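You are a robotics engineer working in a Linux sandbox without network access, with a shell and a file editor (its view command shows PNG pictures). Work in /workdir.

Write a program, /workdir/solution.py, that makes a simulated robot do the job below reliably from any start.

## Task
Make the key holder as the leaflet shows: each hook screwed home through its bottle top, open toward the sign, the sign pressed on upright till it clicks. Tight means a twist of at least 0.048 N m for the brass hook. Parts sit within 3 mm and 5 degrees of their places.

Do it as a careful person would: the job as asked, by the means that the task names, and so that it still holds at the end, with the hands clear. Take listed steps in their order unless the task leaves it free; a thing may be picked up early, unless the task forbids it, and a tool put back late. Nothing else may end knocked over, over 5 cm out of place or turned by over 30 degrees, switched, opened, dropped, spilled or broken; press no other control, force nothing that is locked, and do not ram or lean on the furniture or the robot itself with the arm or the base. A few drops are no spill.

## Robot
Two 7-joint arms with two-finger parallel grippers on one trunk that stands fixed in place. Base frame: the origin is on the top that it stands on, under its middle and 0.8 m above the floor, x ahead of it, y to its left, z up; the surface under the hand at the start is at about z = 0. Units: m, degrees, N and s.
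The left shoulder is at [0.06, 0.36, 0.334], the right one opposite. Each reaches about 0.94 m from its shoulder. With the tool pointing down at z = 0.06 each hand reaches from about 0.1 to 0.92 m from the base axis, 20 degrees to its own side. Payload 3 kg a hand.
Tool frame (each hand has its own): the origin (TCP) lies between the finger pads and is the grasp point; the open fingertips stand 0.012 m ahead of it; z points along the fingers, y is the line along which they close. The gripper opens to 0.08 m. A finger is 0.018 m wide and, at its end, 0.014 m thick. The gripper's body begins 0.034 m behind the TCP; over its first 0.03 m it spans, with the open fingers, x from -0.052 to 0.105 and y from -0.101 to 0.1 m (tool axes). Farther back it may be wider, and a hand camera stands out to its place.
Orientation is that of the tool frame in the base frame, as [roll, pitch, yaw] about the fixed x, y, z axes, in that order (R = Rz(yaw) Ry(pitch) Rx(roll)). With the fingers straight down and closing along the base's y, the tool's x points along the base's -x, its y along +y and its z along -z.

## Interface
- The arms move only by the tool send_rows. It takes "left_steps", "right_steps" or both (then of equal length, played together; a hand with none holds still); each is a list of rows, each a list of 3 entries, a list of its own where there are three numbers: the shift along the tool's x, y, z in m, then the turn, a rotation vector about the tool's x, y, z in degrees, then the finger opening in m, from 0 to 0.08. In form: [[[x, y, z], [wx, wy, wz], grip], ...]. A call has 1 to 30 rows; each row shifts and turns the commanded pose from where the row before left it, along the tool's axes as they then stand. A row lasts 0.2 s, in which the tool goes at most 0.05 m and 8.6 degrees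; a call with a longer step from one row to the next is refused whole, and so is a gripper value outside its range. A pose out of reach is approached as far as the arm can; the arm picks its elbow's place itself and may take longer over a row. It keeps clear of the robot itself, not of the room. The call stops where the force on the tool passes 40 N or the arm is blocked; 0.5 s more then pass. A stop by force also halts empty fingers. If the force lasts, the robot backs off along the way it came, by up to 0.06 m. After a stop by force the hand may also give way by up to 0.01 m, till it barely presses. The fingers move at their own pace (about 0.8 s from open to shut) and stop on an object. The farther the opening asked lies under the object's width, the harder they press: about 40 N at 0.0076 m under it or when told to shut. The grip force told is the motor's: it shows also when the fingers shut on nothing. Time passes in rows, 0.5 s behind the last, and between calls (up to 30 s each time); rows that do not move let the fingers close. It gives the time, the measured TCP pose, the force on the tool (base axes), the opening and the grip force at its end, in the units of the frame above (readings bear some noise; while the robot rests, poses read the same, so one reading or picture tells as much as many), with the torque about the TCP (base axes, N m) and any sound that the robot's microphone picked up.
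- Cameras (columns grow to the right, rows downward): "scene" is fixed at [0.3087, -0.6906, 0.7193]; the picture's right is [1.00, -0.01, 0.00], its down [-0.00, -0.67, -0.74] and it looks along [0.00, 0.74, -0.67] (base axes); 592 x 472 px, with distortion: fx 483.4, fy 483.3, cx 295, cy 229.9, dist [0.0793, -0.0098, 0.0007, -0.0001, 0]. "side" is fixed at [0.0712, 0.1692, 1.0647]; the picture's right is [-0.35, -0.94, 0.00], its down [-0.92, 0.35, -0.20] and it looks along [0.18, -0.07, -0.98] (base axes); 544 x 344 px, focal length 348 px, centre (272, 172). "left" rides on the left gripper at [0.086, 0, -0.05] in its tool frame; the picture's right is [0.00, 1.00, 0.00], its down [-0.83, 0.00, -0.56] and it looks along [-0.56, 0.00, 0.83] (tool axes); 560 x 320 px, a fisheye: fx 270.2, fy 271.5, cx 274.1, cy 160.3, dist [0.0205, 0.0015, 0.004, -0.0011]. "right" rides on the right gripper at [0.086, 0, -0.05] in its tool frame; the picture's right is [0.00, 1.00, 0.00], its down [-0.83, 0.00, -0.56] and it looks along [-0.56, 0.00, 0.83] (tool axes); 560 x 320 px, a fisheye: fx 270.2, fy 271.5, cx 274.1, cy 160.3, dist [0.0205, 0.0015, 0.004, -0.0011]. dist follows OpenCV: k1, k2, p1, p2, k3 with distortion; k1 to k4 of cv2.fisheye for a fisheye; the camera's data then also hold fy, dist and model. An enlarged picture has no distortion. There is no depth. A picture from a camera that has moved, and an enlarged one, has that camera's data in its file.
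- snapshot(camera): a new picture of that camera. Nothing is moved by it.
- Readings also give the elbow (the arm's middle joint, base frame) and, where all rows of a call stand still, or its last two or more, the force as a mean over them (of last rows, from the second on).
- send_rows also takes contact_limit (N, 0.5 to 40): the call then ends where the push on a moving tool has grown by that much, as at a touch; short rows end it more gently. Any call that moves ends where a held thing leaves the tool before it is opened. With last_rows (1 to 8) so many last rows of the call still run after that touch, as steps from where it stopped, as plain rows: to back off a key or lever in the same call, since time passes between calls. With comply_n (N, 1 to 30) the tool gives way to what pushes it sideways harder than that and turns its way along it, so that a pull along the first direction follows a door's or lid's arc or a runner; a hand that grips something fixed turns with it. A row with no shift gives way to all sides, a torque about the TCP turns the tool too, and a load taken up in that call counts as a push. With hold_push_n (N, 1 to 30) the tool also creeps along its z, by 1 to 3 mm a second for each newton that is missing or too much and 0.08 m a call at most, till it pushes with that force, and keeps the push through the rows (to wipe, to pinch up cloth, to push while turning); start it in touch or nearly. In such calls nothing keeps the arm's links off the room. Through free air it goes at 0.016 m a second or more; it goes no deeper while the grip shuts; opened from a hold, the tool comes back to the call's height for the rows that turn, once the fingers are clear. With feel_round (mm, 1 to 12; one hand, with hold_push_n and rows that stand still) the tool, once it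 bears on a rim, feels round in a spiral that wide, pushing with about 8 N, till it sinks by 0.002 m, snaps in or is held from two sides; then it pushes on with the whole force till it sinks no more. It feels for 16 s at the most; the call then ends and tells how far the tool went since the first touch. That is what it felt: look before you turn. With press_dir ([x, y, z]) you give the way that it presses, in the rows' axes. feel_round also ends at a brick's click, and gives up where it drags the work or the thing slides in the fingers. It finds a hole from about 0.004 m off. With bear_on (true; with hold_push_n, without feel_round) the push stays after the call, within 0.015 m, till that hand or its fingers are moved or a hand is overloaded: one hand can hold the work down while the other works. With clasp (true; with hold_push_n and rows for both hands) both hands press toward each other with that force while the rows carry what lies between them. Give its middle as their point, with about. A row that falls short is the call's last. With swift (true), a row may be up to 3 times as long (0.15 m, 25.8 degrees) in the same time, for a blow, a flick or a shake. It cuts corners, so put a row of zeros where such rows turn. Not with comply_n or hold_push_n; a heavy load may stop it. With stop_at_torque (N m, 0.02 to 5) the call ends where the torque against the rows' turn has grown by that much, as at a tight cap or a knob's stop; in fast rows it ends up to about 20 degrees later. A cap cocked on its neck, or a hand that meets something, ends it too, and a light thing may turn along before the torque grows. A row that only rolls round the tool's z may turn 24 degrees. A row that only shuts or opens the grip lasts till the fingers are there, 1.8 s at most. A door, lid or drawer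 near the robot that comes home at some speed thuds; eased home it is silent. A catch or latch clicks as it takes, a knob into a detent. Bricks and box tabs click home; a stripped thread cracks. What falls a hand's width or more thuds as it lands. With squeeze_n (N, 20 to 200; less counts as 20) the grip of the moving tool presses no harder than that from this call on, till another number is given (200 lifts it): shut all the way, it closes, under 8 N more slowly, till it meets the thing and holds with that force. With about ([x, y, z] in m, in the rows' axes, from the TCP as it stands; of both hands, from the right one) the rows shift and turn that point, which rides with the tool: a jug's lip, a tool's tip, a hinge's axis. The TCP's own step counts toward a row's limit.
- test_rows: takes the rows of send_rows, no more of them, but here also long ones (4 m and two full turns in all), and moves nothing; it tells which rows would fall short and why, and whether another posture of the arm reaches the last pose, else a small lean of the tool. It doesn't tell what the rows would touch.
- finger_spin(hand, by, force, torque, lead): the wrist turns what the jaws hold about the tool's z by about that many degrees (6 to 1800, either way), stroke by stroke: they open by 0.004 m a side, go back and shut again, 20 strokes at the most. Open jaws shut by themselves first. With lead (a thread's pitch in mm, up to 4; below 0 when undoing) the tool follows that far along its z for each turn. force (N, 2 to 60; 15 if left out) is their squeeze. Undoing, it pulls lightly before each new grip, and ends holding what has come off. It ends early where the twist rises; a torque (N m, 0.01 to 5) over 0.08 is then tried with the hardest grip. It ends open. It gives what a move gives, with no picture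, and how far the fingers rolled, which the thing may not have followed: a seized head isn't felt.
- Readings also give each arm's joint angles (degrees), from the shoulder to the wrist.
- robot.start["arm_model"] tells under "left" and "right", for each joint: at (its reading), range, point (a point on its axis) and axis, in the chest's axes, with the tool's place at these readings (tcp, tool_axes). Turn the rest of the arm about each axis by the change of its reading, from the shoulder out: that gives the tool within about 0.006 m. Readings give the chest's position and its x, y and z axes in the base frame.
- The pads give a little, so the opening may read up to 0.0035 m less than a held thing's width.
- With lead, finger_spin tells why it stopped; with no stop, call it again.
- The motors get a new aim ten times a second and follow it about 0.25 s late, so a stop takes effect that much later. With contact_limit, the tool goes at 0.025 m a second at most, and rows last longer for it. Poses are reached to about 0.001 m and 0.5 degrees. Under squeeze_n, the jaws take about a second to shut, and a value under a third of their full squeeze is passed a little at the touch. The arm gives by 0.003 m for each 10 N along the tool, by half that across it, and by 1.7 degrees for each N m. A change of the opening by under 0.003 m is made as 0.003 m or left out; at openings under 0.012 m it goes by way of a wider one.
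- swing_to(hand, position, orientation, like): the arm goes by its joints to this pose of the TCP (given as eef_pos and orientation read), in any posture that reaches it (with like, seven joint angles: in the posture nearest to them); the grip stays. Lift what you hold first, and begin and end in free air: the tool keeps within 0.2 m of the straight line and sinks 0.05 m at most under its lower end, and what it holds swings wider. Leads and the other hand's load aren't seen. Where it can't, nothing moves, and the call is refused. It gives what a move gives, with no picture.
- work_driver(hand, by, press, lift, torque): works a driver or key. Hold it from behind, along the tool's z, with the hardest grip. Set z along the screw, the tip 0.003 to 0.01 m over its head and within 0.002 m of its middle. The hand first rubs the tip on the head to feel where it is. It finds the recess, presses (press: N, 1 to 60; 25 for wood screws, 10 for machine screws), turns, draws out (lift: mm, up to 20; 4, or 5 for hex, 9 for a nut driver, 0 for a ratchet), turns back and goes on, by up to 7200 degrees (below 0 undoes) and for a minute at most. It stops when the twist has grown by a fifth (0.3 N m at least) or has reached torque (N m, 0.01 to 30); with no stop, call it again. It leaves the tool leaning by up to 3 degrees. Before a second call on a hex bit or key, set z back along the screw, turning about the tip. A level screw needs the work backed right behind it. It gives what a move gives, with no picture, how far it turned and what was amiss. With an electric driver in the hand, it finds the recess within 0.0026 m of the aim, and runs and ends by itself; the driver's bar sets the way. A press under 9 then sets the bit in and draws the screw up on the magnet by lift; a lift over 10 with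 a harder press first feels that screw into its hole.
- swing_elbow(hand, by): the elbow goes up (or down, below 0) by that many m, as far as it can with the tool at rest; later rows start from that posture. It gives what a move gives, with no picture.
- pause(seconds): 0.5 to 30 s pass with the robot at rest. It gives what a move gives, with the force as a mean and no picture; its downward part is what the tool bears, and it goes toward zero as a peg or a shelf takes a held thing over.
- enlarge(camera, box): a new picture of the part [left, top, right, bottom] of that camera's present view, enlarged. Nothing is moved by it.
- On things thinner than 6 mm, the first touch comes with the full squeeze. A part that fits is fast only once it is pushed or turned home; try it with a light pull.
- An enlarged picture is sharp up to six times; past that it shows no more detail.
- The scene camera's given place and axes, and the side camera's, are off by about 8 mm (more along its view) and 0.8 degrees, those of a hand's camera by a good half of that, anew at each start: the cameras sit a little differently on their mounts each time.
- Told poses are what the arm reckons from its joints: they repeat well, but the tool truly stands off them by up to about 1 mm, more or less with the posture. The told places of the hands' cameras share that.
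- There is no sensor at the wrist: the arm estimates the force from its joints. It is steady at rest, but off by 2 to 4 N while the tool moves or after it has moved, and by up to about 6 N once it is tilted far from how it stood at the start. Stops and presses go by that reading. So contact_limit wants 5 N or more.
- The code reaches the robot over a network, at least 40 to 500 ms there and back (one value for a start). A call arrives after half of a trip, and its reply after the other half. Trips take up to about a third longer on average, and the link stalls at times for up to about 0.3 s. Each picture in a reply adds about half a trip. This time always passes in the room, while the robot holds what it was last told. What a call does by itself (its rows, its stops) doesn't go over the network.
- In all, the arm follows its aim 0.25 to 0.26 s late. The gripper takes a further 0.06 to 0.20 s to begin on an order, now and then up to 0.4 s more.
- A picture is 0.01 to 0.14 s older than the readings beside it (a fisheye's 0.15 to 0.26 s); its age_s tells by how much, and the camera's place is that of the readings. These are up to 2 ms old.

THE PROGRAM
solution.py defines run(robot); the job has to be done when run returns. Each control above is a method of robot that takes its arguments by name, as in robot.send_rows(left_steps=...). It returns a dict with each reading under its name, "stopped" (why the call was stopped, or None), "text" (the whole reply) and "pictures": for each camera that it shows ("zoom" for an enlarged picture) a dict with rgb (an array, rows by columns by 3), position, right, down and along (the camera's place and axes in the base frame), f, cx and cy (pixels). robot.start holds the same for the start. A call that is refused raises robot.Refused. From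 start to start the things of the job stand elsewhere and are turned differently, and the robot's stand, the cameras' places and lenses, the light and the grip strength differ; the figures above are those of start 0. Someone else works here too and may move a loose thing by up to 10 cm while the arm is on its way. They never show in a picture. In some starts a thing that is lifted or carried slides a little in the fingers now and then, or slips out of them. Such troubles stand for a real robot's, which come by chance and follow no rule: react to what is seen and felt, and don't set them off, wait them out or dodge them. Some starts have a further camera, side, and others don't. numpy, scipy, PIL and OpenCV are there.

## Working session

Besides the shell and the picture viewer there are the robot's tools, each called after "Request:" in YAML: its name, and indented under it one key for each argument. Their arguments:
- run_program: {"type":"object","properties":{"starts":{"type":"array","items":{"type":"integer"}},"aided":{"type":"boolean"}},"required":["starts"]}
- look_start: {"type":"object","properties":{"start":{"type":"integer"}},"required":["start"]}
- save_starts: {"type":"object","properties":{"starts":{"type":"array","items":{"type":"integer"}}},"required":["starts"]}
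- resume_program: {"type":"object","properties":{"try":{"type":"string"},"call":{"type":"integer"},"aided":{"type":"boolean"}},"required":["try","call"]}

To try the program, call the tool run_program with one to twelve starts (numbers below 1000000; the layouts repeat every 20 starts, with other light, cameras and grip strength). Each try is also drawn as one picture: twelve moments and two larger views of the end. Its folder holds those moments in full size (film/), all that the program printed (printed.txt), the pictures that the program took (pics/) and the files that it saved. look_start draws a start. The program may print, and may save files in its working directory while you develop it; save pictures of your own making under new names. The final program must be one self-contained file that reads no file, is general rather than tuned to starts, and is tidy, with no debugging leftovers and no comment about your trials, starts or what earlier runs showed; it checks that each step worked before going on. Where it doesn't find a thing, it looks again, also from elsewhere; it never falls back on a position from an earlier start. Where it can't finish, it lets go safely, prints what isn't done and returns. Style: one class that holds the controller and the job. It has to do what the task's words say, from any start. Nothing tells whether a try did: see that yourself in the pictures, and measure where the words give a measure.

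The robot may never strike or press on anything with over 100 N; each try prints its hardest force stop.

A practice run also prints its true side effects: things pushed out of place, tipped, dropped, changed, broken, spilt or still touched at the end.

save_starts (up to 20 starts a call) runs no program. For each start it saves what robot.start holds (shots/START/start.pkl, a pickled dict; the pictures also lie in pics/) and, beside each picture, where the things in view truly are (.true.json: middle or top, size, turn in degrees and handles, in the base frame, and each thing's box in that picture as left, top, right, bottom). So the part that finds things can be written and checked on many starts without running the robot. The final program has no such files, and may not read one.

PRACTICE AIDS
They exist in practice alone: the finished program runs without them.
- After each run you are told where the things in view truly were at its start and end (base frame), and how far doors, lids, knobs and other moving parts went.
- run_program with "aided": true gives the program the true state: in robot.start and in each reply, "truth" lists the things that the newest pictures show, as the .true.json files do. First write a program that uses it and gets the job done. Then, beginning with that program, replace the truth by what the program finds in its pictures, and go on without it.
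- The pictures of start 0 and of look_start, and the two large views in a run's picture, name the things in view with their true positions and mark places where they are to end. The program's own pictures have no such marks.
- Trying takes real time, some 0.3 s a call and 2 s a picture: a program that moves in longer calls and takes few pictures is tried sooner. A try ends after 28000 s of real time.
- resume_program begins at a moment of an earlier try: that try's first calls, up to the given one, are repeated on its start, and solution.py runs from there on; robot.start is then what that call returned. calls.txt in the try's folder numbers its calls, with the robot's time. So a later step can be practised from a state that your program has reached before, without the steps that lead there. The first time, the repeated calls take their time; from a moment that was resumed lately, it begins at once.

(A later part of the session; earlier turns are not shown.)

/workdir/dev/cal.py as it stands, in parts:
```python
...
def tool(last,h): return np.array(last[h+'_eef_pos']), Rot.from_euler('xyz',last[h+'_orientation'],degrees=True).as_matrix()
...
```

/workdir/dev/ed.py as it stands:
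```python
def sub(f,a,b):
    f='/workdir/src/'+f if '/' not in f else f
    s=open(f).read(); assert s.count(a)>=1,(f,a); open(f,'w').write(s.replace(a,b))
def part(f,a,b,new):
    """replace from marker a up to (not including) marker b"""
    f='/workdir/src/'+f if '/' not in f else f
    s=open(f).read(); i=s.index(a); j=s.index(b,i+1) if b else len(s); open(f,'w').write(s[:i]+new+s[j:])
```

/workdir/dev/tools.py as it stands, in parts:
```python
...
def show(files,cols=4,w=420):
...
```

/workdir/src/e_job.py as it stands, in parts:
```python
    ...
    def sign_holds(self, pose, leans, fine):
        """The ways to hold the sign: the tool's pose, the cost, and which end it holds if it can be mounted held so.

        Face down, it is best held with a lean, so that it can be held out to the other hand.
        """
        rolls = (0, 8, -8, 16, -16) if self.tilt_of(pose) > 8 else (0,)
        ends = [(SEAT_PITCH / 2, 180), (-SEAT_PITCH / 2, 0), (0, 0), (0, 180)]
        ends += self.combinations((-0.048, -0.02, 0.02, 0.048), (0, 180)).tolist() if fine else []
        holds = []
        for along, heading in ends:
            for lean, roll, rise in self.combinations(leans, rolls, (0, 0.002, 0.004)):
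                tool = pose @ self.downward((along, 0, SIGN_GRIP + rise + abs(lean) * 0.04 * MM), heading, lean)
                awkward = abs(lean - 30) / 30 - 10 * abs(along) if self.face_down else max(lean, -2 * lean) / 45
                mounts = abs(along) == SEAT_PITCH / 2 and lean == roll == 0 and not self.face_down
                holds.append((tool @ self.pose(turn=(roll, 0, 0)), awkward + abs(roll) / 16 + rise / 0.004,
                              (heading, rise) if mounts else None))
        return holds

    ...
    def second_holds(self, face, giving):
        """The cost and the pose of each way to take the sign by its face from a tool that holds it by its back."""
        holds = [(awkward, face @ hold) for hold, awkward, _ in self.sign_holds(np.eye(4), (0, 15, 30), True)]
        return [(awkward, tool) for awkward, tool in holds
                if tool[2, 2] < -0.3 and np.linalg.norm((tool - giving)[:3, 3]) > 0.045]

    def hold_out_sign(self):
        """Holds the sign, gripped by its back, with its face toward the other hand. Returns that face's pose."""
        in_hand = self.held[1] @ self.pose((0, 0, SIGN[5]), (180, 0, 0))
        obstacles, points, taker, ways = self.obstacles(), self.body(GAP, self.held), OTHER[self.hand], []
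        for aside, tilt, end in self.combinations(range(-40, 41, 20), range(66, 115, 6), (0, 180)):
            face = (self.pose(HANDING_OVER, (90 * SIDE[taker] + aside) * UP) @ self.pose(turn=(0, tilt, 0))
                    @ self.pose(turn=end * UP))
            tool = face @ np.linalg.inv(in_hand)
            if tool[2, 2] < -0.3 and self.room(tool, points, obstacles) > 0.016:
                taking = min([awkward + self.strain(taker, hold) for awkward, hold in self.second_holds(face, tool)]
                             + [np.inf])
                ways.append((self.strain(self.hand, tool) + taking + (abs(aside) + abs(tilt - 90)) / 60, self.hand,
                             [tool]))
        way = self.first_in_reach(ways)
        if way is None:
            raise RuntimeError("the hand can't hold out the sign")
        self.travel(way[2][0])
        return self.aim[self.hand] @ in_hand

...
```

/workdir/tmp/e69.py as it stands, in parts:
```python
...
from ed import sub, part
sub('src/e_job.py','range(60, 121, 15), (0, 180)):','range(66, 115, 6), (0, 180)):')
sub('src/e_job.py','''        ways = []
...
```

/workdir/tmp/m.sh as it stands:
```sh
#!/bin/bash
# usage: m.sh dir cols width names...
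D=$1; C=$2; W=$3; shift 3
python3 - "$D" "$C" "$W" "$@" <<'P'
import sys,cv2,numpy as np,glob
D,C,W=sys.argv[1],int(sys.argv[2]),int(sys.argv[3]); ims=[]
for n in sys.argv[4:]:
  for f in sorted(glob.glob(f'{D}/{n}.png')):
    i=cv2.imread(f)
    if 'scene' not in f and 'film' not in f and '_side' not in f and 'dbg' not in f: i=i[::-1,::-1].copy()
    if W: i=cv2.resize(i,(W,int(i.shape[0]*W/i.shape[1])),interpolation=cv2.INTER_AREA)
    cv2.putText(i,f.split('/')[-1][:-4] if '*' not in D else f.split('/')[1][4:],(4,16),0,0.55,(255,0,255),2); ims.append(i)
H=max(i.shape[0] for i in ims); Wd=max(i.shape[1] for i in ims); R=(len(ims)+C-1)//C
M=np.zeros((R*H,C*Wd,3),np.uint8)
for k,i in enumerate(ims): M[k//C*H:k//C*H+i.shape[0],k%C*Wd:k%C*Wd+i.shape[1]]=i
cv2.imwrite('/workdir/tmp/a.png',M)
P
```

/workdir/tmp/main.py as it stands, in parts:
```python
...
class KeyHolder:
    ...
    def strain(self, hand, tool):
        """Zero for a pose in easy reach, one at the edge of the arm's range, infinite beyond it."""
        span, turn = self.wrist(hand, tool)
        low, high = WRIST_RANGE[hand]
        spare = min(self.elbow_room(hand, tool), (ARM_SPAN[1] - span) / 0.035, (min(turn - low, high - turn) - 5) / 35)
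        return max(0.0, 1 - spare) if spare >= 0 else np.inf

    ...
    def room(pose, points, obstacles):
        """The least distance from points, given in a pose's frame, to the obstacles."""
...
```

```bash
cd /workdir; grep -E "picked|TROUBLE" runs/069_start171/log.txt | cut -c1-120 | tail -12; grep -n -B8 -A8 "out of reach'" runs/069_start174/log.txt | cut -c1-330; python3 - <<'E'
import sys; sys.path.insert(0,'dev')
from tools import *
show(['runs/069_start156/d007_back.pkl','runs/069_start156/d015_sign.pkl','runs/069_start178/d023_sign.pkl','runs/069_start170/d010_sign.pkl']+sorted(glob.glob('runs/069_start174/d01[3-6]_back.pkl'))[:2],3,540)
E
```

```text
[360]  picked sign left tilt 0 lean 0 heading -180 w 0.0291
[360] TROUBLE RuntimeError("the hand can't hold out the sign")
[378]  picked sign left tilt 1 lean 0 heading -180 w 0.0291
[378] TROUBLE RuntimeError("the hand can't hold out the sign")
[396]  picked sign left tilt 1 lean 0 heading 180 w 0.0291
[396] TROUBLE RuntimeError("the hand can't hold out the sign")
[414]  picked sign left tilt 0 lean 0 heading -180 w 0.0291
[414] TROUBLE RuntimeError("the hand can't hold out the sign")
[432]  picked sign left tilt 1 lean 0 heading -180 w 0.0291
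[432] TROUBLE RuntimeError("the hand can't hold out the sign")
[449]  picked sign left tilt 0 lean 0 heading -180 w 0.0291
[449] TROUBLE RuntimeError("the hand can't hold out the sign")
17-[91]    shut w 0.0294
18-[93]  picked sign right tilt 30 lean 30 heading -111 w 0.0294
19-[102]  #7 sign {'back': True}  [382.1   7.7 259.4] tilt 89.9 yaw 34.2 err [ 0.1  1.7 -0.6] ttilt 90 tyaw -24.0 share 0.92
20-[109]     l 7 C at [381.9  18.4 307.5] off [-0.6  0.4  0.1] F [-2.0, 0.6, -1.8] w 0.038 Tz 0.07 hd 89.2 
21-[110]    shut w 0.0291
22-[118]  straightened right [-54.7, -21.7, 19.5, 133.1, 7.7, 67.8, -39.2] -> [-32.9, -20.4, 0.0, 133.1, 0.0, 67.4, -32.9] 1.5 s None 0.0385
23-[118]  put down
24-[125]     l 19  at [ 311.9 -235.7   58.3] off [-0.9  4.8  6.7] F [-0.7, 1.6, -1.0] w 0.0291 Tz -0.07 hd -27.8 left hand out of reach, approached as far as the arm can: row 17 (row 17: the arm would meet the robot's body; short by 0.008 m and 2.0 degrees)
25:[125] TROUBLE RuntimeError('a pose was out of reach')
26-[125] == -> False
27-[125] == flip call 59
28-[129]     l 6 {'contact_limit': 10} at [ 287.2 -219.4  109.2] off [ 0.7  0.6 -1.1] F [-0.6, 0.7, -1.8] w 0.0291 Tz 0.08 hd -27.6 
29-[129]  -- put_away
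30-[129]  put down
31-[135]     l 10 C at [ 250.5 -223.2   28.3] off [-0.2 -0.3  5.7] F [-1.3, -0.6, -0.3] w 0.0291 Tz 0.08 hd -60.2 STOP 10 (left
32-[142]  #9 sign   NONE truth [0.274, -0.265, 0.016] share -1.00
33-[142]  #10 sign {'back': True}  [ 274.4 -264.3   15.5] tilt 0.5 yaw 119.8 err [ 0.4  0.7 -0.5] ttilt 180 tyaw 120.0 share 0.96
```

View /workdir/tmp/a.png

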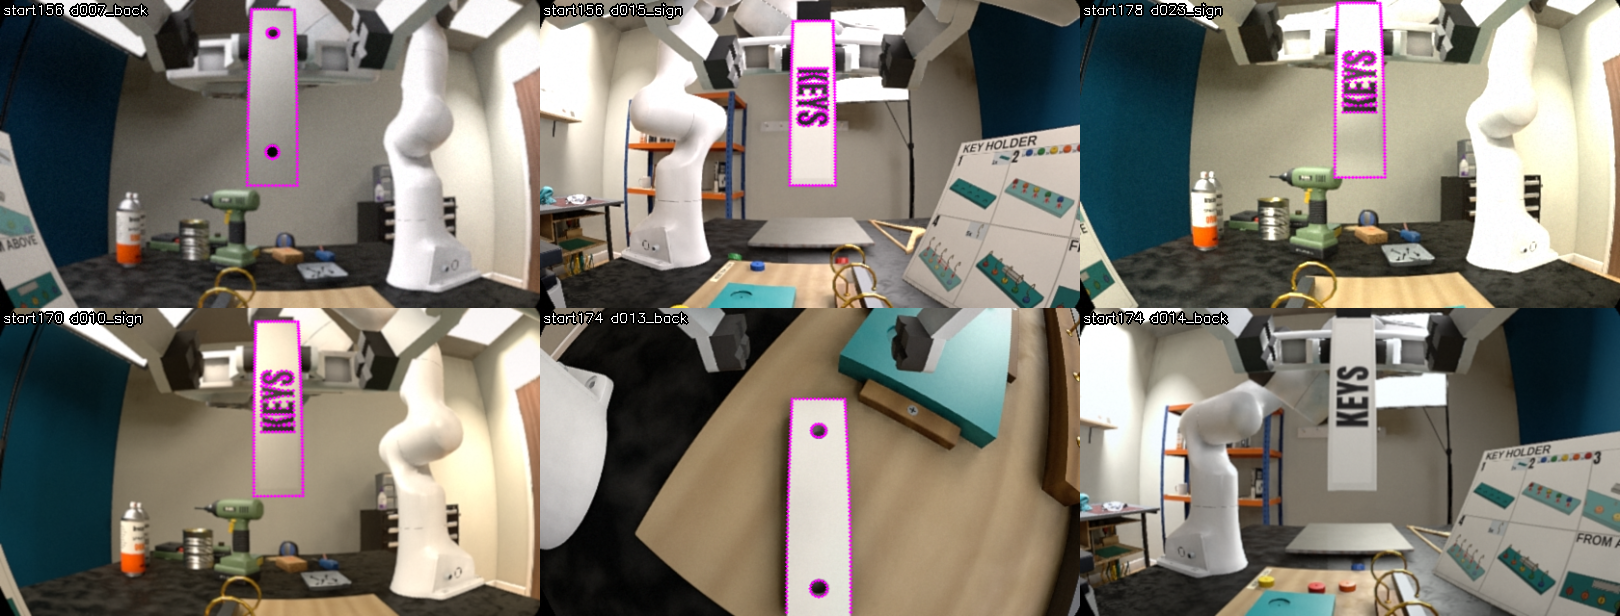

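```bash
cd /workdir; cat > tmp/e70.py <<'E'
import sys; sys.path.insert(0,'dev')
from ed import sub, part
sub('src/e_job.py','abs(lean - 30) / 30 - 10 * abs(along) if','abs(lean - 30) / 12 - 20 * abs(along) if')
sub('src/e_job.py','if tool[2, 2] < -0.3 and np.linalg.norm((tool - giving)','if tool[2, 2] < -0.18 and np.linalg.norm((tool - giving)')
sub('src/e_job.py','if tool[2, 2] < -0.3 and self.room(tool, points, obstacles) > 0.016:\n                taking = min([awk','if tool[2, 2] < -0.18 and self.room(tool, points, obstacles) > 0.016:\n                taking = min([awk')
sub('src/e_job.py','''                ways.append((self.strain(self.hand, tool) + taking + (abs(aside) + abs(tilt - 90)) / 60, self.hand,
                             [tool]))
''','''                cost = self.strain(self.hand, tool) + taking + (abs(aside) + 2 * abs(tilt - 90)) / 60
                ways.append((cost, self.hand, [tool]))
''')
E
python3 tmp/e70.py; grep -n "0.18" src/e_job.py
python3 dev/tools.py "VERBOSE=0; HOOKS=[]
def SCRIPT(k):
    k.attempt(k.survey); k.survey=lambda: True; k.done|=set(TOPS)
    def flip():
        k.come_to('sign')
        if k.face_down: return True
        k.face_down=True
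        way=k.first_in_reach(k.grasps('sign',k.parts['sign'],(0,)) or k.grasps('sign',k.parts['sign'])); k.travel(way[2][0],0.06); k.pick_up('sign',*way[2])
        orig=k.fit_sign; k.fit_sign=lambda p,g,s: orig(p,g,s,back=True)
        try: k.turn_sign()
        finally: del k.fit_sign
        k.put_down(); del k.parts['sign']; return True
    print('laid face down:',any(k.attempt(flip) for _ in range(3))); k.log('######## TEST'); k.run()"
```

```text
326:                if tool[2, 2] < -0.18 and np.linalg.norm((tool - giving)[:3, 3]) > 0.045]
336:            if tool[2, 2] < -0.18 and self.room(tool, points, obstacles) > 0.016:
```

Request:
run_program:
  starts: [171,172,168,179,178,174,160,163]
  aided: true

```text
start 171: the program ran to its end; ended at 249 s after 375 calls; force stops 0; side effects: keys sign is still touched; picture: runs/070_start171/film.png
truly, at the start (base frame, m): drilled red top middle [0.308, 0.219, 0.015], turned -88.0 degrees; drilled orange top middle [0.397, 0.212, 0.015], turned -74.0 degrees; drilled yellow top middle [0.284, 0.319, 0.011], turned -94.0 degrees; drilled green top middle [0.462, 0.276, 0.015], turned -148.0 degrees; drilled blue top middle [0.339, 0.27, 0.015], turned -134.0 degrees; brass hook middle [0.425, 0.11, 0.061], turned -90.0 degrees; brass hook middle [0.425, 0.035, 0.061], turned -90.0 degrees; brass hook middle [0.425, -0.04, 0.061], turned -90.0 degrees; brass hook middle [0.425, -0.115, 0.061], turned -90.0 degrees; brass hook middle [0.425, -0.19, 0.061], turned -90.0 degrees; white sign middle [0.209, -0.084, 0.016], turned -89.0 degrees; key holder leaflet middle [0.651, 0.139, 0.133], turned -98.0 degrees; silver top board middle [0.36, 0.595, 0.024], turned -88.0 degrees;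 key holder board middle [0.33, -0.04, 0.017], turned -90.0 degrees; wooden hanger middle [0.668, 0.599, 0.006], turned -88.0 degrees; teal plaque middle [0.295, -0.04, 0.022], turned -90.0 degrees
truly, at the end (base frame, m): drilled red top middle [0.308, 0.219, 0.015], turned -88.0 degrees; drilled orange top middle [0.397, 0.212, 0.015], turned -74.0 degrees; drilled yellow top middle [0.284, 0.319, 0.011], turned -94.0 degrees; drilled green top middle [0.462, 0.276, 0.015], turned -148.0 degrees; drilled blue top middle [0.339, 0.27, 0.015], turned -134.0 degrees; brass hook middle [0.425, 0.11, 0.061], turned -90.0 degrees; brass hook middle [0.425, 0.035, 0.061], turned -90.0 degrees; brass hook middle [0.425, -0.04, 0.061], turned -90.0 degrees; brass hook middle [0.425, -0.115, 0.061], turned -90.0 degrees; brass hook middle [0.425, -0.19, 0.061], turned -90.0 degrees; white sign middle [0.38, 0.006, 0.26], turned -97.0 degrees; key holder board middle [0.33, -0.04, 0.017], turned -90.0 degrees; teal plaque middle [0.295, -0.04, 0.022], turned -90.0 degrees; key holder leaflet middle [0.651, 0.139, 0.133], turned -98.0 degrees
truly, parts that move: direction switch slides from 0 (shut) to 8 (open) mm: 0 at the start, 0 to 0 on the way, 0 at the end; screwdriver trigger slides from 0 (shut) to 8 (open) mm: -0 at the start, -0 to -0 on the way, -0 at the end
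[90]   MOVED sign [ 0.209 -0.084  0.016] [ 0.198 -0.128  0.016] 0
laid face down: True
[194] TROUBLE RuntimeError('a pose was out of reach')
[199] TROUBLE RuntimeError('a pose was out of reach')
[200] TROUBLE RuntimeError('a pose was out of reach')
[200] TROUBLE RuntimeError('a pose was out of reach')
[205] TROUBLE RuntimeError('a pose was out of reach')
Not done: the sign is not in place; the red hook is not in place; the orange hook is not in place; the yellow hook is not in place; the green hook is not in place; the blue hook is not in place; the hands are not clear.

start 172: the program ran to its end; ended at 250 s after 134 calls; force stops 0; side effects: none; picture: runs/070_start172/film.png
truly, at the start (base frame, m): drilled red top middle [0.178, 0.154, 0.012], turned 173.0 degrees; drilled orange top middle [0.18, 0.317, 0.013], turned 6.0 degrees; drilled yellow top middle [0.424, 0.321, 0.015], turned 55.0 degrees; drilled green top middle [0.398, 0.243, 0.015], turned 60.0 degrees; drilled blue top middle [0.241, 0.33, 0.015], turned 132.0 degrees; brass hook middle [0.425, 0.16, 0.061], turned -90.0 degrees; brass hook middle [0.425, 0.085, 0.061], turned -90.0 degrees; brass hook middle [0.425, 0.01, 0.061], turned -90.0 degrees; brass hook middle [0.425, -0.065, 0.061], turned -90.0 degrees; brass hook middle [0.425, -0.14, 0.061], turned -90.0 degrees; white sign middle [0.3, -0.349, 0.013], turned -179.0 degrees; key holder leaflet middle [0.614, 0.116, 0.133], turned -90.0 degrees; key holder board middle [0.33, 0.01, 0.017], turned -90.0 degrees; teal plaque middle [0.295, 0.01, 0.022], turned -90.0 degrees; wooden hanger middle [0.668, 0.649, 0.006], turned -88.0 degrees; orange spray button middle [0.77, -0.47, 0.19], slid to -0.0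 (shut 0.0, open 0.003)
truly, at the end (base frame, m): drilled red top middle [0.178, 0.154, 0.012], turned 173.0 degrees; drilled orange top middle [0.18, 0.317, 0.013], turned 6.0 degrees; drilled yellow top middle [0.424, 0.321, 0.015], turned 55.0 degrees; drilled green top middle [0.398, 0.243, 0.015], turned 60.0 degrees; drilled blue top middle [0.241, 0.33, 0.015], turned 132.0 degrees; brass hook middle [0.425, 0.16, 0.061], turned -90.0 degrees; brass hook middle [0.425, 0.085, 0.061], turned -90.0 degrees; brass hook middle [0.425, 0.01, 0.061], turned -90.0 degrees; brass hook middle [0.425, -0.065, 0.061], turned -90.0 degrees; brass hook middle [0.425, -0.14, 0.061], turned -90.0 degrees; white sign middle [0.327, 0.01, 0.034], turned -90.0 degrees; bit holder middle [0.57, -0.551, 0.189], turned to 0.0 degrees (shut 0.0, open 360.0); direction switch middle [0.483, -0.509, 0.16], slid to 0.0 (shut 0.0, open 0.008); cordless screwdriver middle [0.488, -0.507, 0.13], turned -28.0 degrees; silver top board middle [0.36, 0.645, 0.024], turned -89.0 degrees; battery pack middle [0.487, -0.507, 0.03], turned -28.0 degrees
truly, parts that move: orange spray button slides from 0 (shut) to 3 (open) mm: -0 at the start, -0 to -0 on the way, -0 at the end; screwdriver trigger slides from 0 (shut) to 8 (open) mm: -0 at the start, -0 to -0 on the way, -0 at the end; direction switch slides from 0 (shut) to 8 (open) mm: 0 at the start, 0 to 0 on the way, 0 at the end; bit holder turns from 0 (shut) to 360 (open) degrees: 0 at the start, 0 to 0 on the way, 0 at the end
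[89]   MOVED sign [ 0.3   -0.349  0.013] [ 0.3   -0.353  0.013] 13
laid face down: True
The key holder is made.

start 168: the program ran to its end; ended at 247 s after 139 calls; force stops 0; side effects: none; picture: runs/070_start168/film.png
truly, at the start (base frame, m): drilled red top middle [0.386, 0.192, 0.015], turned 47.0 degrees; drilled orange top middle [0.379, 0.107, 0.015], turned -7.0 degrees; drilled yellow top middle [0.189, 0.252, 0.015], turned 41.0 degrees; drilled green top middle [0.215, 0.158, 0.015], turned 168.0 degrees; drilled blue top middle [0.326, 0.254, 0.015], turned -11.0 degrees; brass hook middle [0.425, 0.06, 0.061], turned -90.0 degrees; brass hook middle [0.425, -0.015, 0.061], turned -90.0 degrees; brass hook middle [0.425, -0.09, 0.061], turned -90.0 degrees; brass hook middle [0.425, -0.165, 0.061], turned -90.0 degrees; brass hook middle [0.425, -0.24, 0.061], turned -90.0 degrees; white sign middle [0.3, -0.405, 0.016], turned 76.0 degrees; key holder leaflet middle [0.688, 0.014, 0.133], turned -98.0 degrees; wooden hanger middle [0.668, 0.549, 0.006], turned -88.0 degrees; orange spray button middle [0.77, -0.57, 0.19], slid to -0.0 (shut 0.0, open 0.003); cordless screwdriver middle [0.488, -0.607, 0.13], turned -28.0 degrees; direction switch middle [0.483, -0.609, 0.16], slid to 0.0 (shut 0.0, open 0.008)
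truly, at the end (base frame, m): drilled red top middle [0.386, 0.192, 0.015], turned 47.0 degrees; drilled orange top middle [0.379, 0.107, 0.015], turned -7.0 degrees; drilled yellow top middle [0.189, 0.252, 0.015], turned 40.0 degrees; drilled green top middle [0.215, 0.158, 0.015], turned 168.0 degrees; drilled blue top middle [0.326, 0.254, 0.015], turned -11.0 degrees; brass hook middle [0.425, 0.06, 0.061], turned -90.0 degrees; brass hook middle [0.425, -0.015, 0.061], turned -90.0 degrees; brass hook middle [0.425, -0.09, 0.061], turned -90.0 degrees; brass hook middle [0.425, -0.165, 0.061], turned -90.0 degrees; brass hook middle [0.425, -0.24, 0.061], turned -90.0 degrees; white sign middle [0.327, -0.09, 0.034], turned -90.0 degrees; direction switch middle [0.483, -0.609, 0.16], slid to 0.0 (shut 0.0, open 0.008); cordless screwdriver middle [0.488, -0.607, 0.13], turned -28.0 degrees; bit holder middle [0.57, -0.651, 0.189], turned to 0.0 degrees (shut 0.0, open 360.0); battery pack middle [0.487, -0.607, 0.03], turned -28.0 degrees; silver top board middle [0.36, 0.545, 0.024], turned -88.0 degrees
truly, parts that move: orange spray button slides from 0 (shut) to 3 (open) mm: -0 at the start, -0 to -0 on the way, -0 at the end; direction switch slides from 0 (shut) to 8 (open) mm: 0 at the start, 0 to 0 on the way, 0 at the end; screwdriver trigger slides from 0 (shut) to 8 (open) mm: -0 at the start, -0 to -0 on the way, -0 at the end; bit holder turns from 0 (shut) to 360 (open) degrees: 0 at the start, 0 to 0 on the way, 0 at the end
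laid face down: True
The key holder is made.

start 179: the program ran to its end; ended at 279 s after 135 calls; force stops 0; side effects: none; picture: runs/070_start179/film.png
truly, at the start (base frame, m): drilled red top middle [0.41, 0.415, 0.013], turned -41.0 degrees; drilled orange top middle [0.199, 0.183, 0.015], turned 46.0 degrees; drilled yellow top middle [0.201, 0.298, 0.015], turned -39.0 degrees; drilled green top middle [0.259, 0.415, 0.013], turned 8.0 degrees; drilled blue top middle [0.357, 0.418, 0.012], turned 87.0 degrees; brass hook middle [0.425, 0.21, 0.061], turned -90.0 degrees; brass hook middle [0.425, 0.135, 0.061], turned -90.0 degrees; brass hook middle [0.425, 0.06, 0.061], turned -90.0 degrees; brass hook middle [0.425, -0.015, 0.061], turned -90.0 degrees; brass hook middle [0.425, -0.09, 0.061], turned -90.0 degrees; white sign middle [0.253, -0.192, 0.016], turned 149.0 degrees; key holder leaflet middle [0.694, 0.189, 0.133], turned -88.0 degrees; key holder board middle [0.33, 0.06, 0.017], turned -90.0 degrees; silver top board middle [0.36, 0.695, 0.024], turned -88.0 degrees; teal plaque middle [0.295, 0.06, 0.022], turned -90.0 degrees
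truly, at the end (base frame, m): drilled red top middle [0.41, 0.415, 0.013], turned -41.0 degrees; drilled orange top middle [0.199, 0.183, 0.015], turned 46.0 degrees; drilled yellow top middle [0.201, 0.298, 0.015], turned -39.0 degrees; drilled green top middle [0.259, 0.415, 0.013], turned 9.0 degrees; drilled blue top middle [0.357, 0.418, 0.012], turned 87.0 degrees; brass hook middle [0.425, 0.21, 0.061], turned -90.0 degrees; brass hook middle [0.425, 0.135, 0.061], turned -90.0 degrees; brass hook middle [0.425, 0.06, 0.061], turned -90.0 degrees; brass hook middle [0.425, -0.015, 0.061], turned -90.0 degrees; brass hook middle [0.425, -0.09, 0.061], turned -90.0 degrees; white sign middle [0.327, 0.06, 0.034], turned -90.0 degrees; bit holder middle [0.57, -0.501, 0.189], turned to 0.0 degrees (shut 0.0, open 360.0); direction switch middle [0.483, -0.459, 0.16], slid to 0.0 (shut 0.0, open 0.008); cordless screwdriver middle [0.488, -0.457, 0.13], turned -28.0 degrees; screwdriver trigger middle [0.498, -0.462, 0.14], slid to -0.0 (shut 0.0, open 0.008); sponge middle [0.475, -0.65, 0.016]
truly, parts that move: bit holder turns from 0 (shut) to 360 (open) degrees: 0 at the start, 0 to 0 on the way, 0 at the end; screwdriver trigger slides from 0 (shut) to 8 (open) mm: -0 at the start, -0 to -0 on the way, -0 at the end; direction switch slides from 0 (shut) to 8 (open) mm: 0 at the start, 0 to 0 on the way, 0 at the end
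laid face down: True
The key holder is made.

start 178: the program ran to its end; ended at 320 s after 145 calls; force stops 0; side effects: none; picture: runs/070_start178/film.png
truly, at the start (base frame, m): drilled red top middle [0.445, 0.391, 0.015], turned -171.0 degrees; drilled orange top middle [0.193, 0.386, 0.015], turned -62.0 degrees; drilled yellow top middle [0.413, 0.315, 0.015], turned -90.0 degrees; drilled green top middle [0.332, 0.356, 0.015], turned 98.0 degrees; drilled blue top middle [0.18, 0.194, 0.013], turned 151.0 degrees; brass hook middle [0.425, 0.21, 0.061], turned -90.0 degrees; brass hook middle [0.425, 0.135, 0.061], turned -90.0 degrees; brass hook middle [0.425, 0.06, 0.061], turned -90.0 degrees; brass hook middle [0.425, -0.015, 0.061], turned -90.0 degrees; brass hook middle [0.425, -0.09, 0.061], turned -90.0 degrees; white sign middle [0.323, -0.186, 0.016], turned 165.0 degrees; key holder leaflet middle [0.71, 0.142, 0.133], turned -71.0 degrees; silver top board middle [0.36, 0.695, 0.024], turned -88.0 degrees; key holder board middle [0.33, 0.06, 0.017], turned -90.0 degrees; orange spray button middle [0.77, -0.42, 0.19], slid to -0.0 (shut 0.0, open 0.003); teal plaque middle [0.295, 0.06, 0.022], turned -90.0 degrees
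truly, at the end (base frame, m): drilled red top middle [0.445, 0.391, 0.015], turned -171.0 degrees; drilled orange top middle [0.193, 0.386, 0.015], turned -62.0 degrees; drilled yellow top middle [0.413, 0.315, 0.015], turned -90.0 degrees; drilled green top middle [0.332, 0.356, 0.015], turned 98.0 degrees; drilled blue top middle [0.18, 0.194, 0.013], turned 151.0 degrees; brass hook middle [0.425, 0.21, 0.061], turned -90.0 degrees; brass hook middle [0.425, 0.135, 0.061], turned -90.0 degrees; brass hook middle [0.425, 0.06, 0.061], turned -90.0 degrees; brass hook middle [0.425, -0.015, 0.061], turned -90.0 degrees; brass hook middle [0.425, -0.09, 0.061], turned -90.0 degrees; white sign middle [0.327, 0.06, 0.034], turned -90.0 degrees; bit holder middle [0.57, -0.501, 0.189], turned to 0.0 degrees (shut 0.0, open 360.0); direction switch middle [0.483, -0.459, 0.16], slid to 0.0 (shut 0.0, open 0.008); cordless screwdriver middle [0.488, -0.457, 0.13], turned -28.0 degrees; screwdriver trigger middle [0.498, -0.462, 0.14], slid to -0.0 (shut 0.0, open 0.008); sponge middle [0.475, -0.65, 0.016]
truly, parts that move: orange spray button slides from 0 (shut) to 3 (open) mm: -0 at the start, -0 to -0 on the way, -0 at the end; screwdriver trigger slides from 0 (shut) to 8 (open) mm: -0 at the start, -0 to -0 on the way, -0 at the end; direction switch slides from 0 (shut) to 8 (open) mm: 0 at the start, 0 to 0 on the way, 0 at the end; bit holder turns from 0 (shut) to 360 (open) degrees: 0 at the start, 0 to 0 on the way, 0 at the end
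laid face down: True
The key holder is made.

start 174: the program ran to its end; ended at 282 s after 143 calls; force stops 0; side effects: none; picture: runs/070_start174/film.png
truly, at the start (base frame, m): drilled red top middle [0.314, 0.247, 0.015], turned 92.0 degrees; drilled orange top middle [0.366, 0.261, 0.015], turned 14.0 degrees; drilled yellow top middle [0.219, 0.26, 0.015], turned -45.0 degrees; drilled green top middle [0.191, 0.034, 0.015], turned 48.0 degrees; drilled blue top middle [0.384, 0.367, 0.012], turned 80.0 degrees; brass hook middle [0.425, 0.16, 0.061], turned -90.0 degrees; brass hook middle [0.425, 0.085, 0.061], turned -90.0 degrees; brass hook middle [0.425, 0.01, 0.061], turned -90.0 degrees; brass hook middle [0.425, -0.065, 0.061], turned -90.0 degrees; brass hook middle [0.425, -0.14, 0.061], turned -90.0 degrees; white sign middle [0.398, -0.322, 0.016], turned 69.0 degrees; key holder leaflet middle [0.694, 0.173, 0.133], turned -73.0 degrees; orange spray button middle [0.77, -0.47, 0.19], slid to -0.0 (shut 0.0, open 0.003); wooden hanger middle [0.668, 0.649, 0.006], turned -88.0 degrees
truly, at the end (base frame, m): drilled red top middle [0.314, 0.247, 0.015], turned 92.0 degrees; drilled orange top middle [0.366, 0.261, 0.015], turned 14.0 degrees; drilled yellow top middle [0.219, 0.26, 0.015], turned -45.0 degrees; drilled green top middle [0.191, 0.034, 0.015], turned 48.0 degrees; drilled blue top middle [0.384, 0.367, 0.012], turned 80.0 degrees; brass hook middle [0.425, 0.16, 0.061], turned -90.0 degrees; brass hook middle [0.425, 0.085, 0.061], turned -90.0 degrees; brass hook middle [0.425, 0.01, 0.061], turned -90.0 degrees; brass hook middle [0.425, -0.065, 0.061], turned -90.0 degrees; brass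 hook middle [0.425, -0.14, 0.061], turned -90.0 degrees; white sign middle [0.327, 0.01, 0.034], turned -90.0 degrees; bit holder middle [0.57, -0.551, 0.189], turned to 0.0 degrees (shut 0.0, open 360.0); direction switch middle [0.483, -0.509, 0.16], slid to 0.0 (shut 0.0, open 0.008); cordless screwdriver middle [0.488, -0.507, 0.13], turned -28.0 degrees; screwdriver trigger middle [0.498, -0.512, 0.14], slid to -0.0 (shut 0.0, open 0.008); silver top board middle [0.36, 0.645, 0.024], turned -88.0 degrees
truly, parts that move: orange spray button slides from 0 (shut) to 3 (open) mm: -0 at the start, -0 to -0 on the way, -0 at the end; bit holder turns from 0 (shut) to 360 (open) degrees: 0 at the start, 0 to 0 on the way, 0 at the end; direction switch slides from 0 (shut) to 8 (open) mm: 0 at the start, 0 to 0 on the way, 0 at the end; screwdriver trigger slides from 0 (shut) to 8 (open) mm: -0 at the start, -0 to -0 on the way, -0 at the end
laid face down: True
The key holder is made.

start 160: the program ran to its end; ended at 144 s after 197 calls; force stops 0; side effects: keys sign is still touched; picture: runs/070_start160/film.png
truly, at the start (base frame, m): drilled red top middle [0.417, 0.331, 0.015], turned 70.0 degrees; drilled orange top middle [0.335, 0.367, 0.012], turned -54.0 degrees; drilled yellow top middle [0.199, 0.3, 0.015], turned -75.0 degrees; drilled green top middle [0.202, 0.217, 0.015], turned 52.0 degrees; drilled blue top middle [0.329, 0.286, 0.015], turned 120.0 degrees; brass hook middle [0.425, 0.16, 0.061], turned -90.0 degrees; brass hook middle [0.425, 0.085, 0.061], turned -90.0 degrees; brass hook middle [0.425, 0.01, 0.061], turned -90.0 degrees; brass hook middle [0.425, -0.065, 0.061], turned -90.0 degrees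; brass hook middle [0.425, -0.14, 0.061], turned -90.0 degrees; white sign middle [0.27, -0.3, 0.016], turned -152.0 degrees; key holder leaflet middle [0.661, 0.158, 0.133], turned -78.0 degrees; wooden hanger middle [0.668, 0.649, 0.006], turned -88.0 degrees; silver top board middle [0.36, 0.645, 0.024], turned -89.0 degrees; orange spray button middle [0.77, -0.47, 0.19], slid to -0.0 (shut 0.0, open 0.003); key holder board middle [0.33, 0.01, 0.017], turned -90.0 degrees
truly, at the end (base frame, m): drilled red top middle [0.417, 0.331, 0.015], turned 70.0 degrees; drilled orange top middle [0.335, 0.367, 0.012], turned -54.0 degrees; drilled yellow top middle [0.199, 0.3, 0.015], turned -75.0 degrees; drilled green top middle [0.202, 0.217, 0.015], turned 52.0 degrees; drilled blue top middle [0.329, 0.286, 0.015], turned 120.0 degrees; brass hook middle [0.425, 0.16, 0.061], turned -90.0 degrees; brass hook middle [0.425, 0.085, 0.061], turned -90.0 degrees; brass hook middle [0.425, 0.01, 0.061], turned -90.0 degrees; brass hook middle [0.425, -0.065, 0.061], turned -90.0 degrees; brass hook middle [0.425, -0.14, 0.061], turned -90.0 degrees; white sign middle [0.38, -0.005, 0.259], turned -90.0 degrees; key holder board middle [0.33, 0.01, 0.017], turned -90.0 degrees; teal plaque middle [0.295, 0.01, 0.022], turned -90.0 degrees; key holder leaflet middle [0.661, 0.158, 0.133], turned -78.0 degrees
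truly, parts that move: orange spray button slides from 0 (shut) to 3 (open) mm: -0 at the start, -0 to -0 on the way, -0 at the end; bit holder turns from 0 (shut) to 360 (open) degrees: 0 at the start, 0 to 0 on the way, 0 at the end; screwdriver trigger slides from 0 (shut) to 8 (open) mm: -0 at the start, -0 to -0 on the way, -0 at the end; direction switch slides from 0 (shut) to 8 (open) mm: 0 at the start, 0 to 0 on the way, 0 at the end
[99] TROUBLE RuntimeError('a pose was out of reach')
[104] TROUBLE RuntimeError('a pose was out of reach')
[105] TROUBLE RuntimeError('a pose was out of reach')
[106] TROUBLE RuntimeError('a pose was out of reach')
[111] TROUBLE RuntimeError('a pose was out of reach')
[112] TROUBLE RuntimeError('a pose was out of reach')
laid face down: False
Not done: the sign is not in place; the red hook is not in place; the orange hook is not in place; the yellow hook is not in place; the green hook is not in place; the blue hook is not in place; the hands are not clear.

start 163: the program ran to its end; ended at 253 s after 139 calls; force stops 0; side effects: none; picture: runs/070_start163/film.png
truly, at the start (base frame, m): drilled red top middle [0.302, 0.266, 0.012], turned -35.0 degrees; drilled orange top middle [0.187, -0.034, 0.015], turned -23.0 degrees; drilled yellow top middle [0.201, 0.029, 0.015], turned 44.0 degrees; drilled green top middle [0.37, 0.142, 0.015], turned 95.0 degrees; drilled blue top middle [0.179, 0.213, 0.012], turned 37.0 degrees; brass hook middle [0.425, 0.06, 0.061], turned -90.0 degrees; brass hook middle [0.425, -0.015, 0.061], turned -90.0 degrees; brass hook middle [0.425, -0.09, 0.061], turned -90.0 degrees; brass hook middle [0.425, -0.165, 0.061], turned -90.0 degrees; brass hook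 middle [0.425, -0.24, 0.061], turned -90.0 degrees; white sign middle [0.398, -0.364, 0.016], turned -125.0 degrees; key holder leaflet middle [0.648, 0.057, 0.133], turned -94.0 degrees; key holder board middle [0.33, -0.09, 0.017], turned -90.0 degrees; teal plaque middle [0.295, -0.09, 0.022], turned -90.0 degrees; cordless screwdriver middle [0.488, -0.607, 0.13], turned -28.0 degrees; screwdriver trigger middle [0.498, -0.612, 0.14], slid to -0.0 (shut 0.0, open 0.008)
truly, at the end (base frame, m): drilled red top middle [0.302, 0.266, 0.012], turned -35.0 degrees; drilled orange top middle [0.187, -0.034, 0.015], turned -23.0 degrees; drilled yellow top middle [0.201, 0.029, 0.015], turned 44.0 degrees; drilled green top middle [0.37, 0.142, 0.015], turned 95.0 degrees; drilled blue top middle [0.179, 0.213, 0.012], turned 37.0 degrees; brass hook middle [0.425, 0.06, 0.061], turned -90.0 degrees; brass hook middle [0.425, -0.015, 0.061], turned -90.0 degrees; brass hook middle [0.425, -0.09, 0.061], turned -90.0 degrees; brass hook middle [0.425, -0.165, 0.061], turned -90.0 degrees; brass hook middle [0.425, -0.24, 0.061], turned -90.0 degrees; white sign middle [0.327, -0.09, 0.034], turned -90.0 degrees; cordless screwdriver middle [0.488, -0.607, 0.13], turned -28.0 degrees; bit holder middle [0.57, -0.651, 0.189], turned to 0.0 degrees (shut 0.0, open 360.0); battery pack middle [0.487, -0.607, 0.03], turned -28.0 degrees; silver top board middle [0.36, 0.545, 0.024], turned -89.0 degrees; orange spray button middle [0.77, -0.57, 0.19], slid to -0.0 (shut 0.0, open 0.003)
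truly, parts that move: screwdriver trigger slides from 0 (shut) to 8 (open) mm: -0 at the start, -0 to -0 on the way, -0 at the end; bit holder turns from 0 (shut) to 360 (open) degrees: 0 at the start, 0 to 0 on the way, 0 at the end; direction switch slides from 0 (shut) to 8 (open) mm: 0 at the start, 0 to 0 on the way, 0 at the end; orange spray button slides from 0 (shut) to 3 (open) mm: -0 at the start, -0 to -0 on the way, -0 at the end
laid face down: True
The key holder is made.
```

```bash
cd /workdir; for s in 160 171; do echo "== $s"; n=$(grep -n "TROUBLE" runs/070_start$s/log.txt | head -1 | cut -d: -f1); sed -n "$((n-7)),$((n+14))p" runs/070_start$s/log.txt | cut -c1-360; done; for s in 172 168 179 178 174 163; do grep -E "straightened|C at .* [23][0-9][0-9]\.[0-9]?\]" runs/070_start$s/log.txt | cut -c1-120 | tail -n +3; done; ls runs/070_start160/film; bash tmp/m.sh runs/070_start160/film 2 700 '*1[01]*'
```

```text
== 160
[78]     l 7 C at [ 237.2 -318.4   26.4] off [0.5 0.3 0.1] F [1.0, -1.0, -0.4] w 0.038 Tz 0.08 hd 28.5 
[79]    shut w 0.0293
[80]  picked sign left tilt 0 lean 0 heading 28 w 0.0293
[89]  #7 sign {'back': True}  [380.3  -5.8 259.2] tilt 77.8 yaw -86.7 err [ 1.3 -0.8  0.2] ttilt 78 tyaw -90.0 share 0.86
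[94]     r 7 C at [380.4  -5.4 209.7] off [ 0.8  0.2 -0.5] F [-1.9, -1.1, -1.9] w 0.038 Tz -0.08 hd -92.3 
[95]    shut w 0.0295
[99]     l 17  at [388.1 147.4 320.7] off [ -41.9 -452.6  -59.3] F [-2.6, -3.5, -0.8] w 0.0383 Tz 0.25 hd 123.6 left hand out of reach, approached as far as the arm can: row 3 (row 3: joint 5, 6 at its end (1 is at the shoulder); short by 0.013 m and 3.0 degrees)
[99] TROUBLE RuntimeError('a pose was out of reach')
[99] == -> False
[99] == flip call 56
[103]     l 7 {'contact_limit': 10} at [388.3  96.6 355.9] off [ 0.2 -0.8  0.2] F [-3.6, -2.5, -2.2] w 0.0383 Tz 0.19 hd 123.5 
[103]  -- put_away
[104]     l 16  at [389.4 116.  356.2] off [ -40.6 -484.   -23.8] F [-3.3, -4.5, -1.2] w 0.0383 Tz 0.26 hd 126.6 left hand out of reach, approached as far as the arm can: row 1 (row 1: joint 5, 6 at its end (1 is at the shoulder); short by 0.017 m and 3.0 degrees)
[104] TROUBLE RuntimeError('a pose was out of reach')
[104]  -- put_away
[105]     l 15  at [388.8 117.7 355.1] off [ -41.2 -482.3  -24.9] F [-2.2, -4.8, -1.0] w 0.0383 Tz 0.37 hd 126.7 left hand out of reach, approached as far as the arm can: row 1 (row 1: joint 5, 6 at its end (1 is at the shoulder); short by 0.035 m and 7.0 degrees)
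[105] TROUBLE RuntimeError('a pose was out of reach')
[105]  -- let_down
[106]     l 15  at [388.5 120.  355.5] off [ -41.5 -480.   -24.5] F [-2.0, -4.4, -0.8] w 0.0383 Tz 0.22 hd 127.9 left hand out of reach, approached as far as the arm can: row 1 (row 1: joint 5, 6 at its end (1 is at the shoulder); short by 0.035 m and 7.0 degrees)
[106] TROUBLE RuntimeError('a pose was out of reach')
[106] == -> False
[106] == flip call 68
== 171
[172]     r 7 C at [256.3 202.5  31.3] off [0.2 0.1 0.2] F [-0.7, 0.3, 1.3] w 0.0379 Tz -0.09 hd 57.8 
[172]    shut w 0.0288
[173]  picked sign right tilt 30 lean 30 heading 58 w 0.0288
[184]  #17 sign   [380.4   5.4 259.5] tilt 88.2 yaw -103.3 err [ 0.4 -0.6 -0.5] ttilt 92 tyaw -92.0 share 0.80
[189]     l 7 C at [379.4  13.7 211. ] off [-0.4 -0.4 -0.2] F [0.8, -0.1, 1.6] w 0.0382 Tz 0.01 hd 91.4 
[190]    shut w 0.0295
[194]     r 17  at [ 383.7 -109.8  329.4] off [-46.4 490.2 -50.6] F [1.2, 0.3, 0.6] w 0.0379 Tz 0.16 hd -105.6 right hand out of reach, approached as far as the arm can: row 2 (row 2: joint 5, 6 at its end (1 is at the shoulder); short by 0.019 m and 4.0 degrees)
[194] TROUBLE RuntimeError('a pose was out of reach')
[194] == -> False
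[194] == mount_sign sign call 104
[198]     r 7 {'contact_limit': 10} at [383.7 -59.1 364.5] off [-0.   0.7  0.1] F [1.3, -1.6, -0.7] w 0.0379 Tz -0.04 hd -105.4 
[198]  -- put_away
[199]     r 17  at [383.7 -65.4 363.6] off [-46.4 534.6 -16.4] F [1.1, 0.2, -0.3] w 0.0379 Tz -0.07 hd -107.2 right hand out of reach, approached as far as the arm can: row 1 (row 1: joint 5, 6 at its end (1 is at the shoulder); short by 0.029 m and 5.0 degrees)
[199] TROUBLE RuntimeError('a pose was out of reach')
[199]  -- put_away
[200]     r 17  at [383.3 -69.7 362.7] off [-46.8 530.3 -17.3] F [1.2, -0.3, 0.3] w 0.0379 Tz 0.04 hd -108.1 right hand out of reach, approached as far as the arm can: row 1 (row 1: joint 5, 6 at its end (1 is at the shoulder); short by 0.032 m and 6.0 degrees)
[200] TROUBLE RuntimeError('a pose was out of reach')
[200]  -- let_down
[200]     r 17  at [383.1 -73.7 361.6] off [-47.  526.3 -18.4] F [1.3, 0.2, 1.3] w 0.0379 Tz 0.06 hd -108.9 right hand out of reach, approached as far as the arm can: row 1 (row 1: joint 5, 6, 7 at its end (1 is at the shoulder); short by 0.032 m and 6.0 degrees)
[200] TROUBLE RuntimeError('a pose was out of reach')
[200] == -> False
[200] == mount_sign sign call 118
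[72]  straightened right [-45.8, -20.4, 11.7, 132.7, 4.0, 67.6, -36.4] -> [-34.2, -19.9, 1.3, 132.7, 0.1, 67.5, -33.1] 1
[104]     r 7 C at [375.1  -5.  209.2] off [-0.1  0.4 -0.2] F [2.0, -1.9, -1.8] w 0.0381 Tz 0.21 hd -106.8 
[117]  straightened left [-140.3, 46.2, 122.4, 130.3, -38.5, 81.1, -0.8] -> [-33.5, -21.0, 0.5, 133.2, -0.1, 67.4, -32.9
[161]     l 7 C at [383.5  16.8 212.7] off [ 0.3  0.1 -0.3] F [0.5, 0.4, -1.8] w 0.0381 Tz -0.22 hd 88.6 
[195]  straightened left [93.4, 31.0, -133.9, 132.4, 23.3, 71.5, -52.8] -> [-32.2, -20.6, -1.0, 133.5, 0.1, 66.7, -33.5]
[36]  straightened left [-66.2, -23.6, 29.5, 132.8, 12.2, 68.7, -43.3] -> [-33.2, -20.3, 0.1, 133.2, 0.0, 67.4, -33.1] 1
[110]  straightened right [-45.8, -20.4, 11.4, 133.0, 4.7, 67.3, -36.9] -> [-33.0, -20.0, -0.1, 133.1, 0.4, 67.2, -33.3]
[133]  straightened left [-8.2, -21.9, -22.1, 132.5, -8.9, 68.4, -25.8] -> [-33.1, -20.1, 0.2, 132.6, -0.1, 68.0, -33.2]
[165]     l 7 C at [380.   18.1 212.7] off [-0.6 -0.4  0.4] F [-3.3, 0.7, 2.6] w 0.0379 Tz 0.3 hd 90.0 
[176]  straightened right [-131.6, 56.3, 119.3, 128.9, -46.5, 88.4, 5.6] -> [-33.5, -20.1, 0.6, 132.6, 0.2, 67.7, -33.0]
[194]  straightened left [-11.7, -21.4, -19.2, 132.9, -7.4, 67.6, -26.8] -> [-32.7, -20.2, -0.3, 133.0, 0.0, 67.2, -32.9
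[247]  straightened right [-19.9, -21.4, -11.7, 133.4, -4.5, 67.3, -29.2] -> [-32.0, -21.0, -0.8, 133.5, -0.2, 67.1, -32
[68]  straightened right [-62.4, -22.9, 26.2, 132.9, 10.8, 68.3, -41.9] -> [-33.4, -20.4, 0.2, 133.1, 0.2, 67.3, -33.1] 
[107]     r 7 C at [379.5  -8.5 203.4] off [ 0.3 -0.7 -0.9] F [1.2, -0.7, -0.3] w 0.038 Tz 0.0 hd -89.3 
[120]  straightened left [-144.8, 40.7, 124.2, 130.6, -33.6, 77.8, -4.9] -> [-33.5, -20.1, 0.7, 132.5, 0.0, 68.0, -33.0]
[182]     l 7 C at [380.5  17.7 210.7] off [-0.2  0.6  0.3] F [1.3, 1.5, 1.6] w 0.0381 Tz -0.31 hd 90.0 
[216]  straightened left [97.8, 29.7, -137.4, 132.3, 20.8, 71.3, -50.6] -> [-32.6, -21.0, -0.3, 133.1, 0.0, 67.7, -33.0]
[278]  straightened right [-14.6, -20.9, -16.4, 132.7, -6.2, 67.8, -27.7] -> [-33.0, -20.0, 0.1, 132.8, 0.1, 67.4, -32.9
[72]  straightened right [-61.5, -22.6, 25.2, 133.1, 10.3, 67.9, -41.8] -> [-33.3, -20.4, 0.0, 133.4, 0.1, 67.1, -33.3] 
[125]  straightened right [-52.4, -21.6, 17.5, 132.9, 6.6, 67.9, -38.9] -> [-33.3, -20.5, 0.4, 133.0, -0.1, 67.5, -33.2]
[162]  straightened left [18.8, -29.9, -44.8, 132.0, -21.9, 71.6, -14.8] -> [-33.0, -20.6, 0.1, 133.1, -0.1, 67.4, -33.0
[226]     r 7 C at [376.7 -18.4 213.8] off [ 0.2  0.3 -0.3] F [-1.9, 0.8, -0.4] w 0.0377 Tz 0.14 hd -95.8 
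[240]  straightened left [-131.7, 56.6, 119.6, 129.2, -46.9, 88.2, 5.8] -> [-33.1, -20.6, 0.4, 133.1, -0.1, 67.1, -33.0]
[320]  straightened right [-7.0, -21.6, -23.6, 132.9, -8.8, 67.5, -25.7] -> [-32.2, -19.6, -0.9, 132.9, 0.3, 67.1, -33.3
[64]  straightened right [-44.1, -20.9, 10.1, 133.0, 3.8, 67.7, -36.2] -> [-32.9, -20.6, -0.1, 133.0, -0.1, 67.6, -33.0]
[110]     l 7 C at [380.1   8.8 207.4] off [-0.6  0.2 -0.7] F [-0.3, 0.9, -0.5] w 0.038 Tz -0.13 hd 79.1 
[121]  straightened right [28.7, -35.9, -51.8, 131.5, -28.7, 74.7, -9.0] -> [-33.2, -20.7, 0.4, 133.2, -0.4, 67.3, -32.7
[149]  straightened left [90.4, 31.9, -131.6, 132.1, 24.8, 72.3, -53.9] -> [-32.5, -20.0, -0.8, 133.2, 0.3, 67.2, -33.3]
[169]  straightened left [-19.8, -21.6, -12.1, 133.7, -4.8, 67.4, -29.2] -> [-32.8, -21.1, -0.4, 133.8, -0.1, 67.3, -33.
[201]     l 7 C at [381.1  16.6 211.5] off [ 0.1 -0.7 -0.1] F [-1.2, 1.0, -2.3] w 0.0385 Tz -0.07 hd 89.0 
[211]  straightened right [-53.4, -21.8, 18.4, 133.1, 7.2, 67.6, -39.1] -> [-33.4, -20.7, 0.5, 133.2, 0.1, 67.2, -33.2] 
[282]  straightened left [50.5, -59.7, -60.4, 128.9, -49.1, 90.9, 7.6] -> [-32.4, -20.7, -0.3, 133.1, -0.3, 67.5, -32.8]
[41]  straightened left [-141.8, 44.7, 122.9, 130.6, -36.9, 79.8, -2.2] -> [-33.0, -20.9, 0.1, 133.2, 0.1, 67.3, -33.1] 
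[101]     l 7 C at [379.7   6.9 208.1] off [ 0.2  0.3 -0.1] F [-1.1, -2.2, 4.0] w 0.0381 Tz 0.41 hd 90.4 
[113]  straightened right [-146.3, 39.4, 124.9, 130.7, -32.2, 76.8, -6.1] -> [-33.2, -20.0, 0.3, 132.5, 0.1, 68.0, -33.0
[168]     r 7 C at [381.6 -16.6 211.8] off [ 0.9 -0.6 -0.1] F [-1.1, -1.2, -0.3] w 0.0382 Tz 0.11 hd -90.1 
[200]  straightened right [94.6, 30.0, -134.5, 131.9, 22.1, 71.7, -51.4] -> [-33.0, -20.1, 0.2, 132.7, -0.1, 67.6, -32.8
[253]  straightened right [-8.4, -22.1, -22.4, 133.2, -8.6, 67.5, -26.1] -> [-33.0, -20.3, -0.3, 133.4, 0.2, 66.9, -33.4
00_0s.png
01_11s.png
02_23s.png
03_40s.png
04_56s.png
05_71s.png
06_78s.png
07_90s.png
08_103s.png
09_117s.png
10_131s.png
11_144s.png
```

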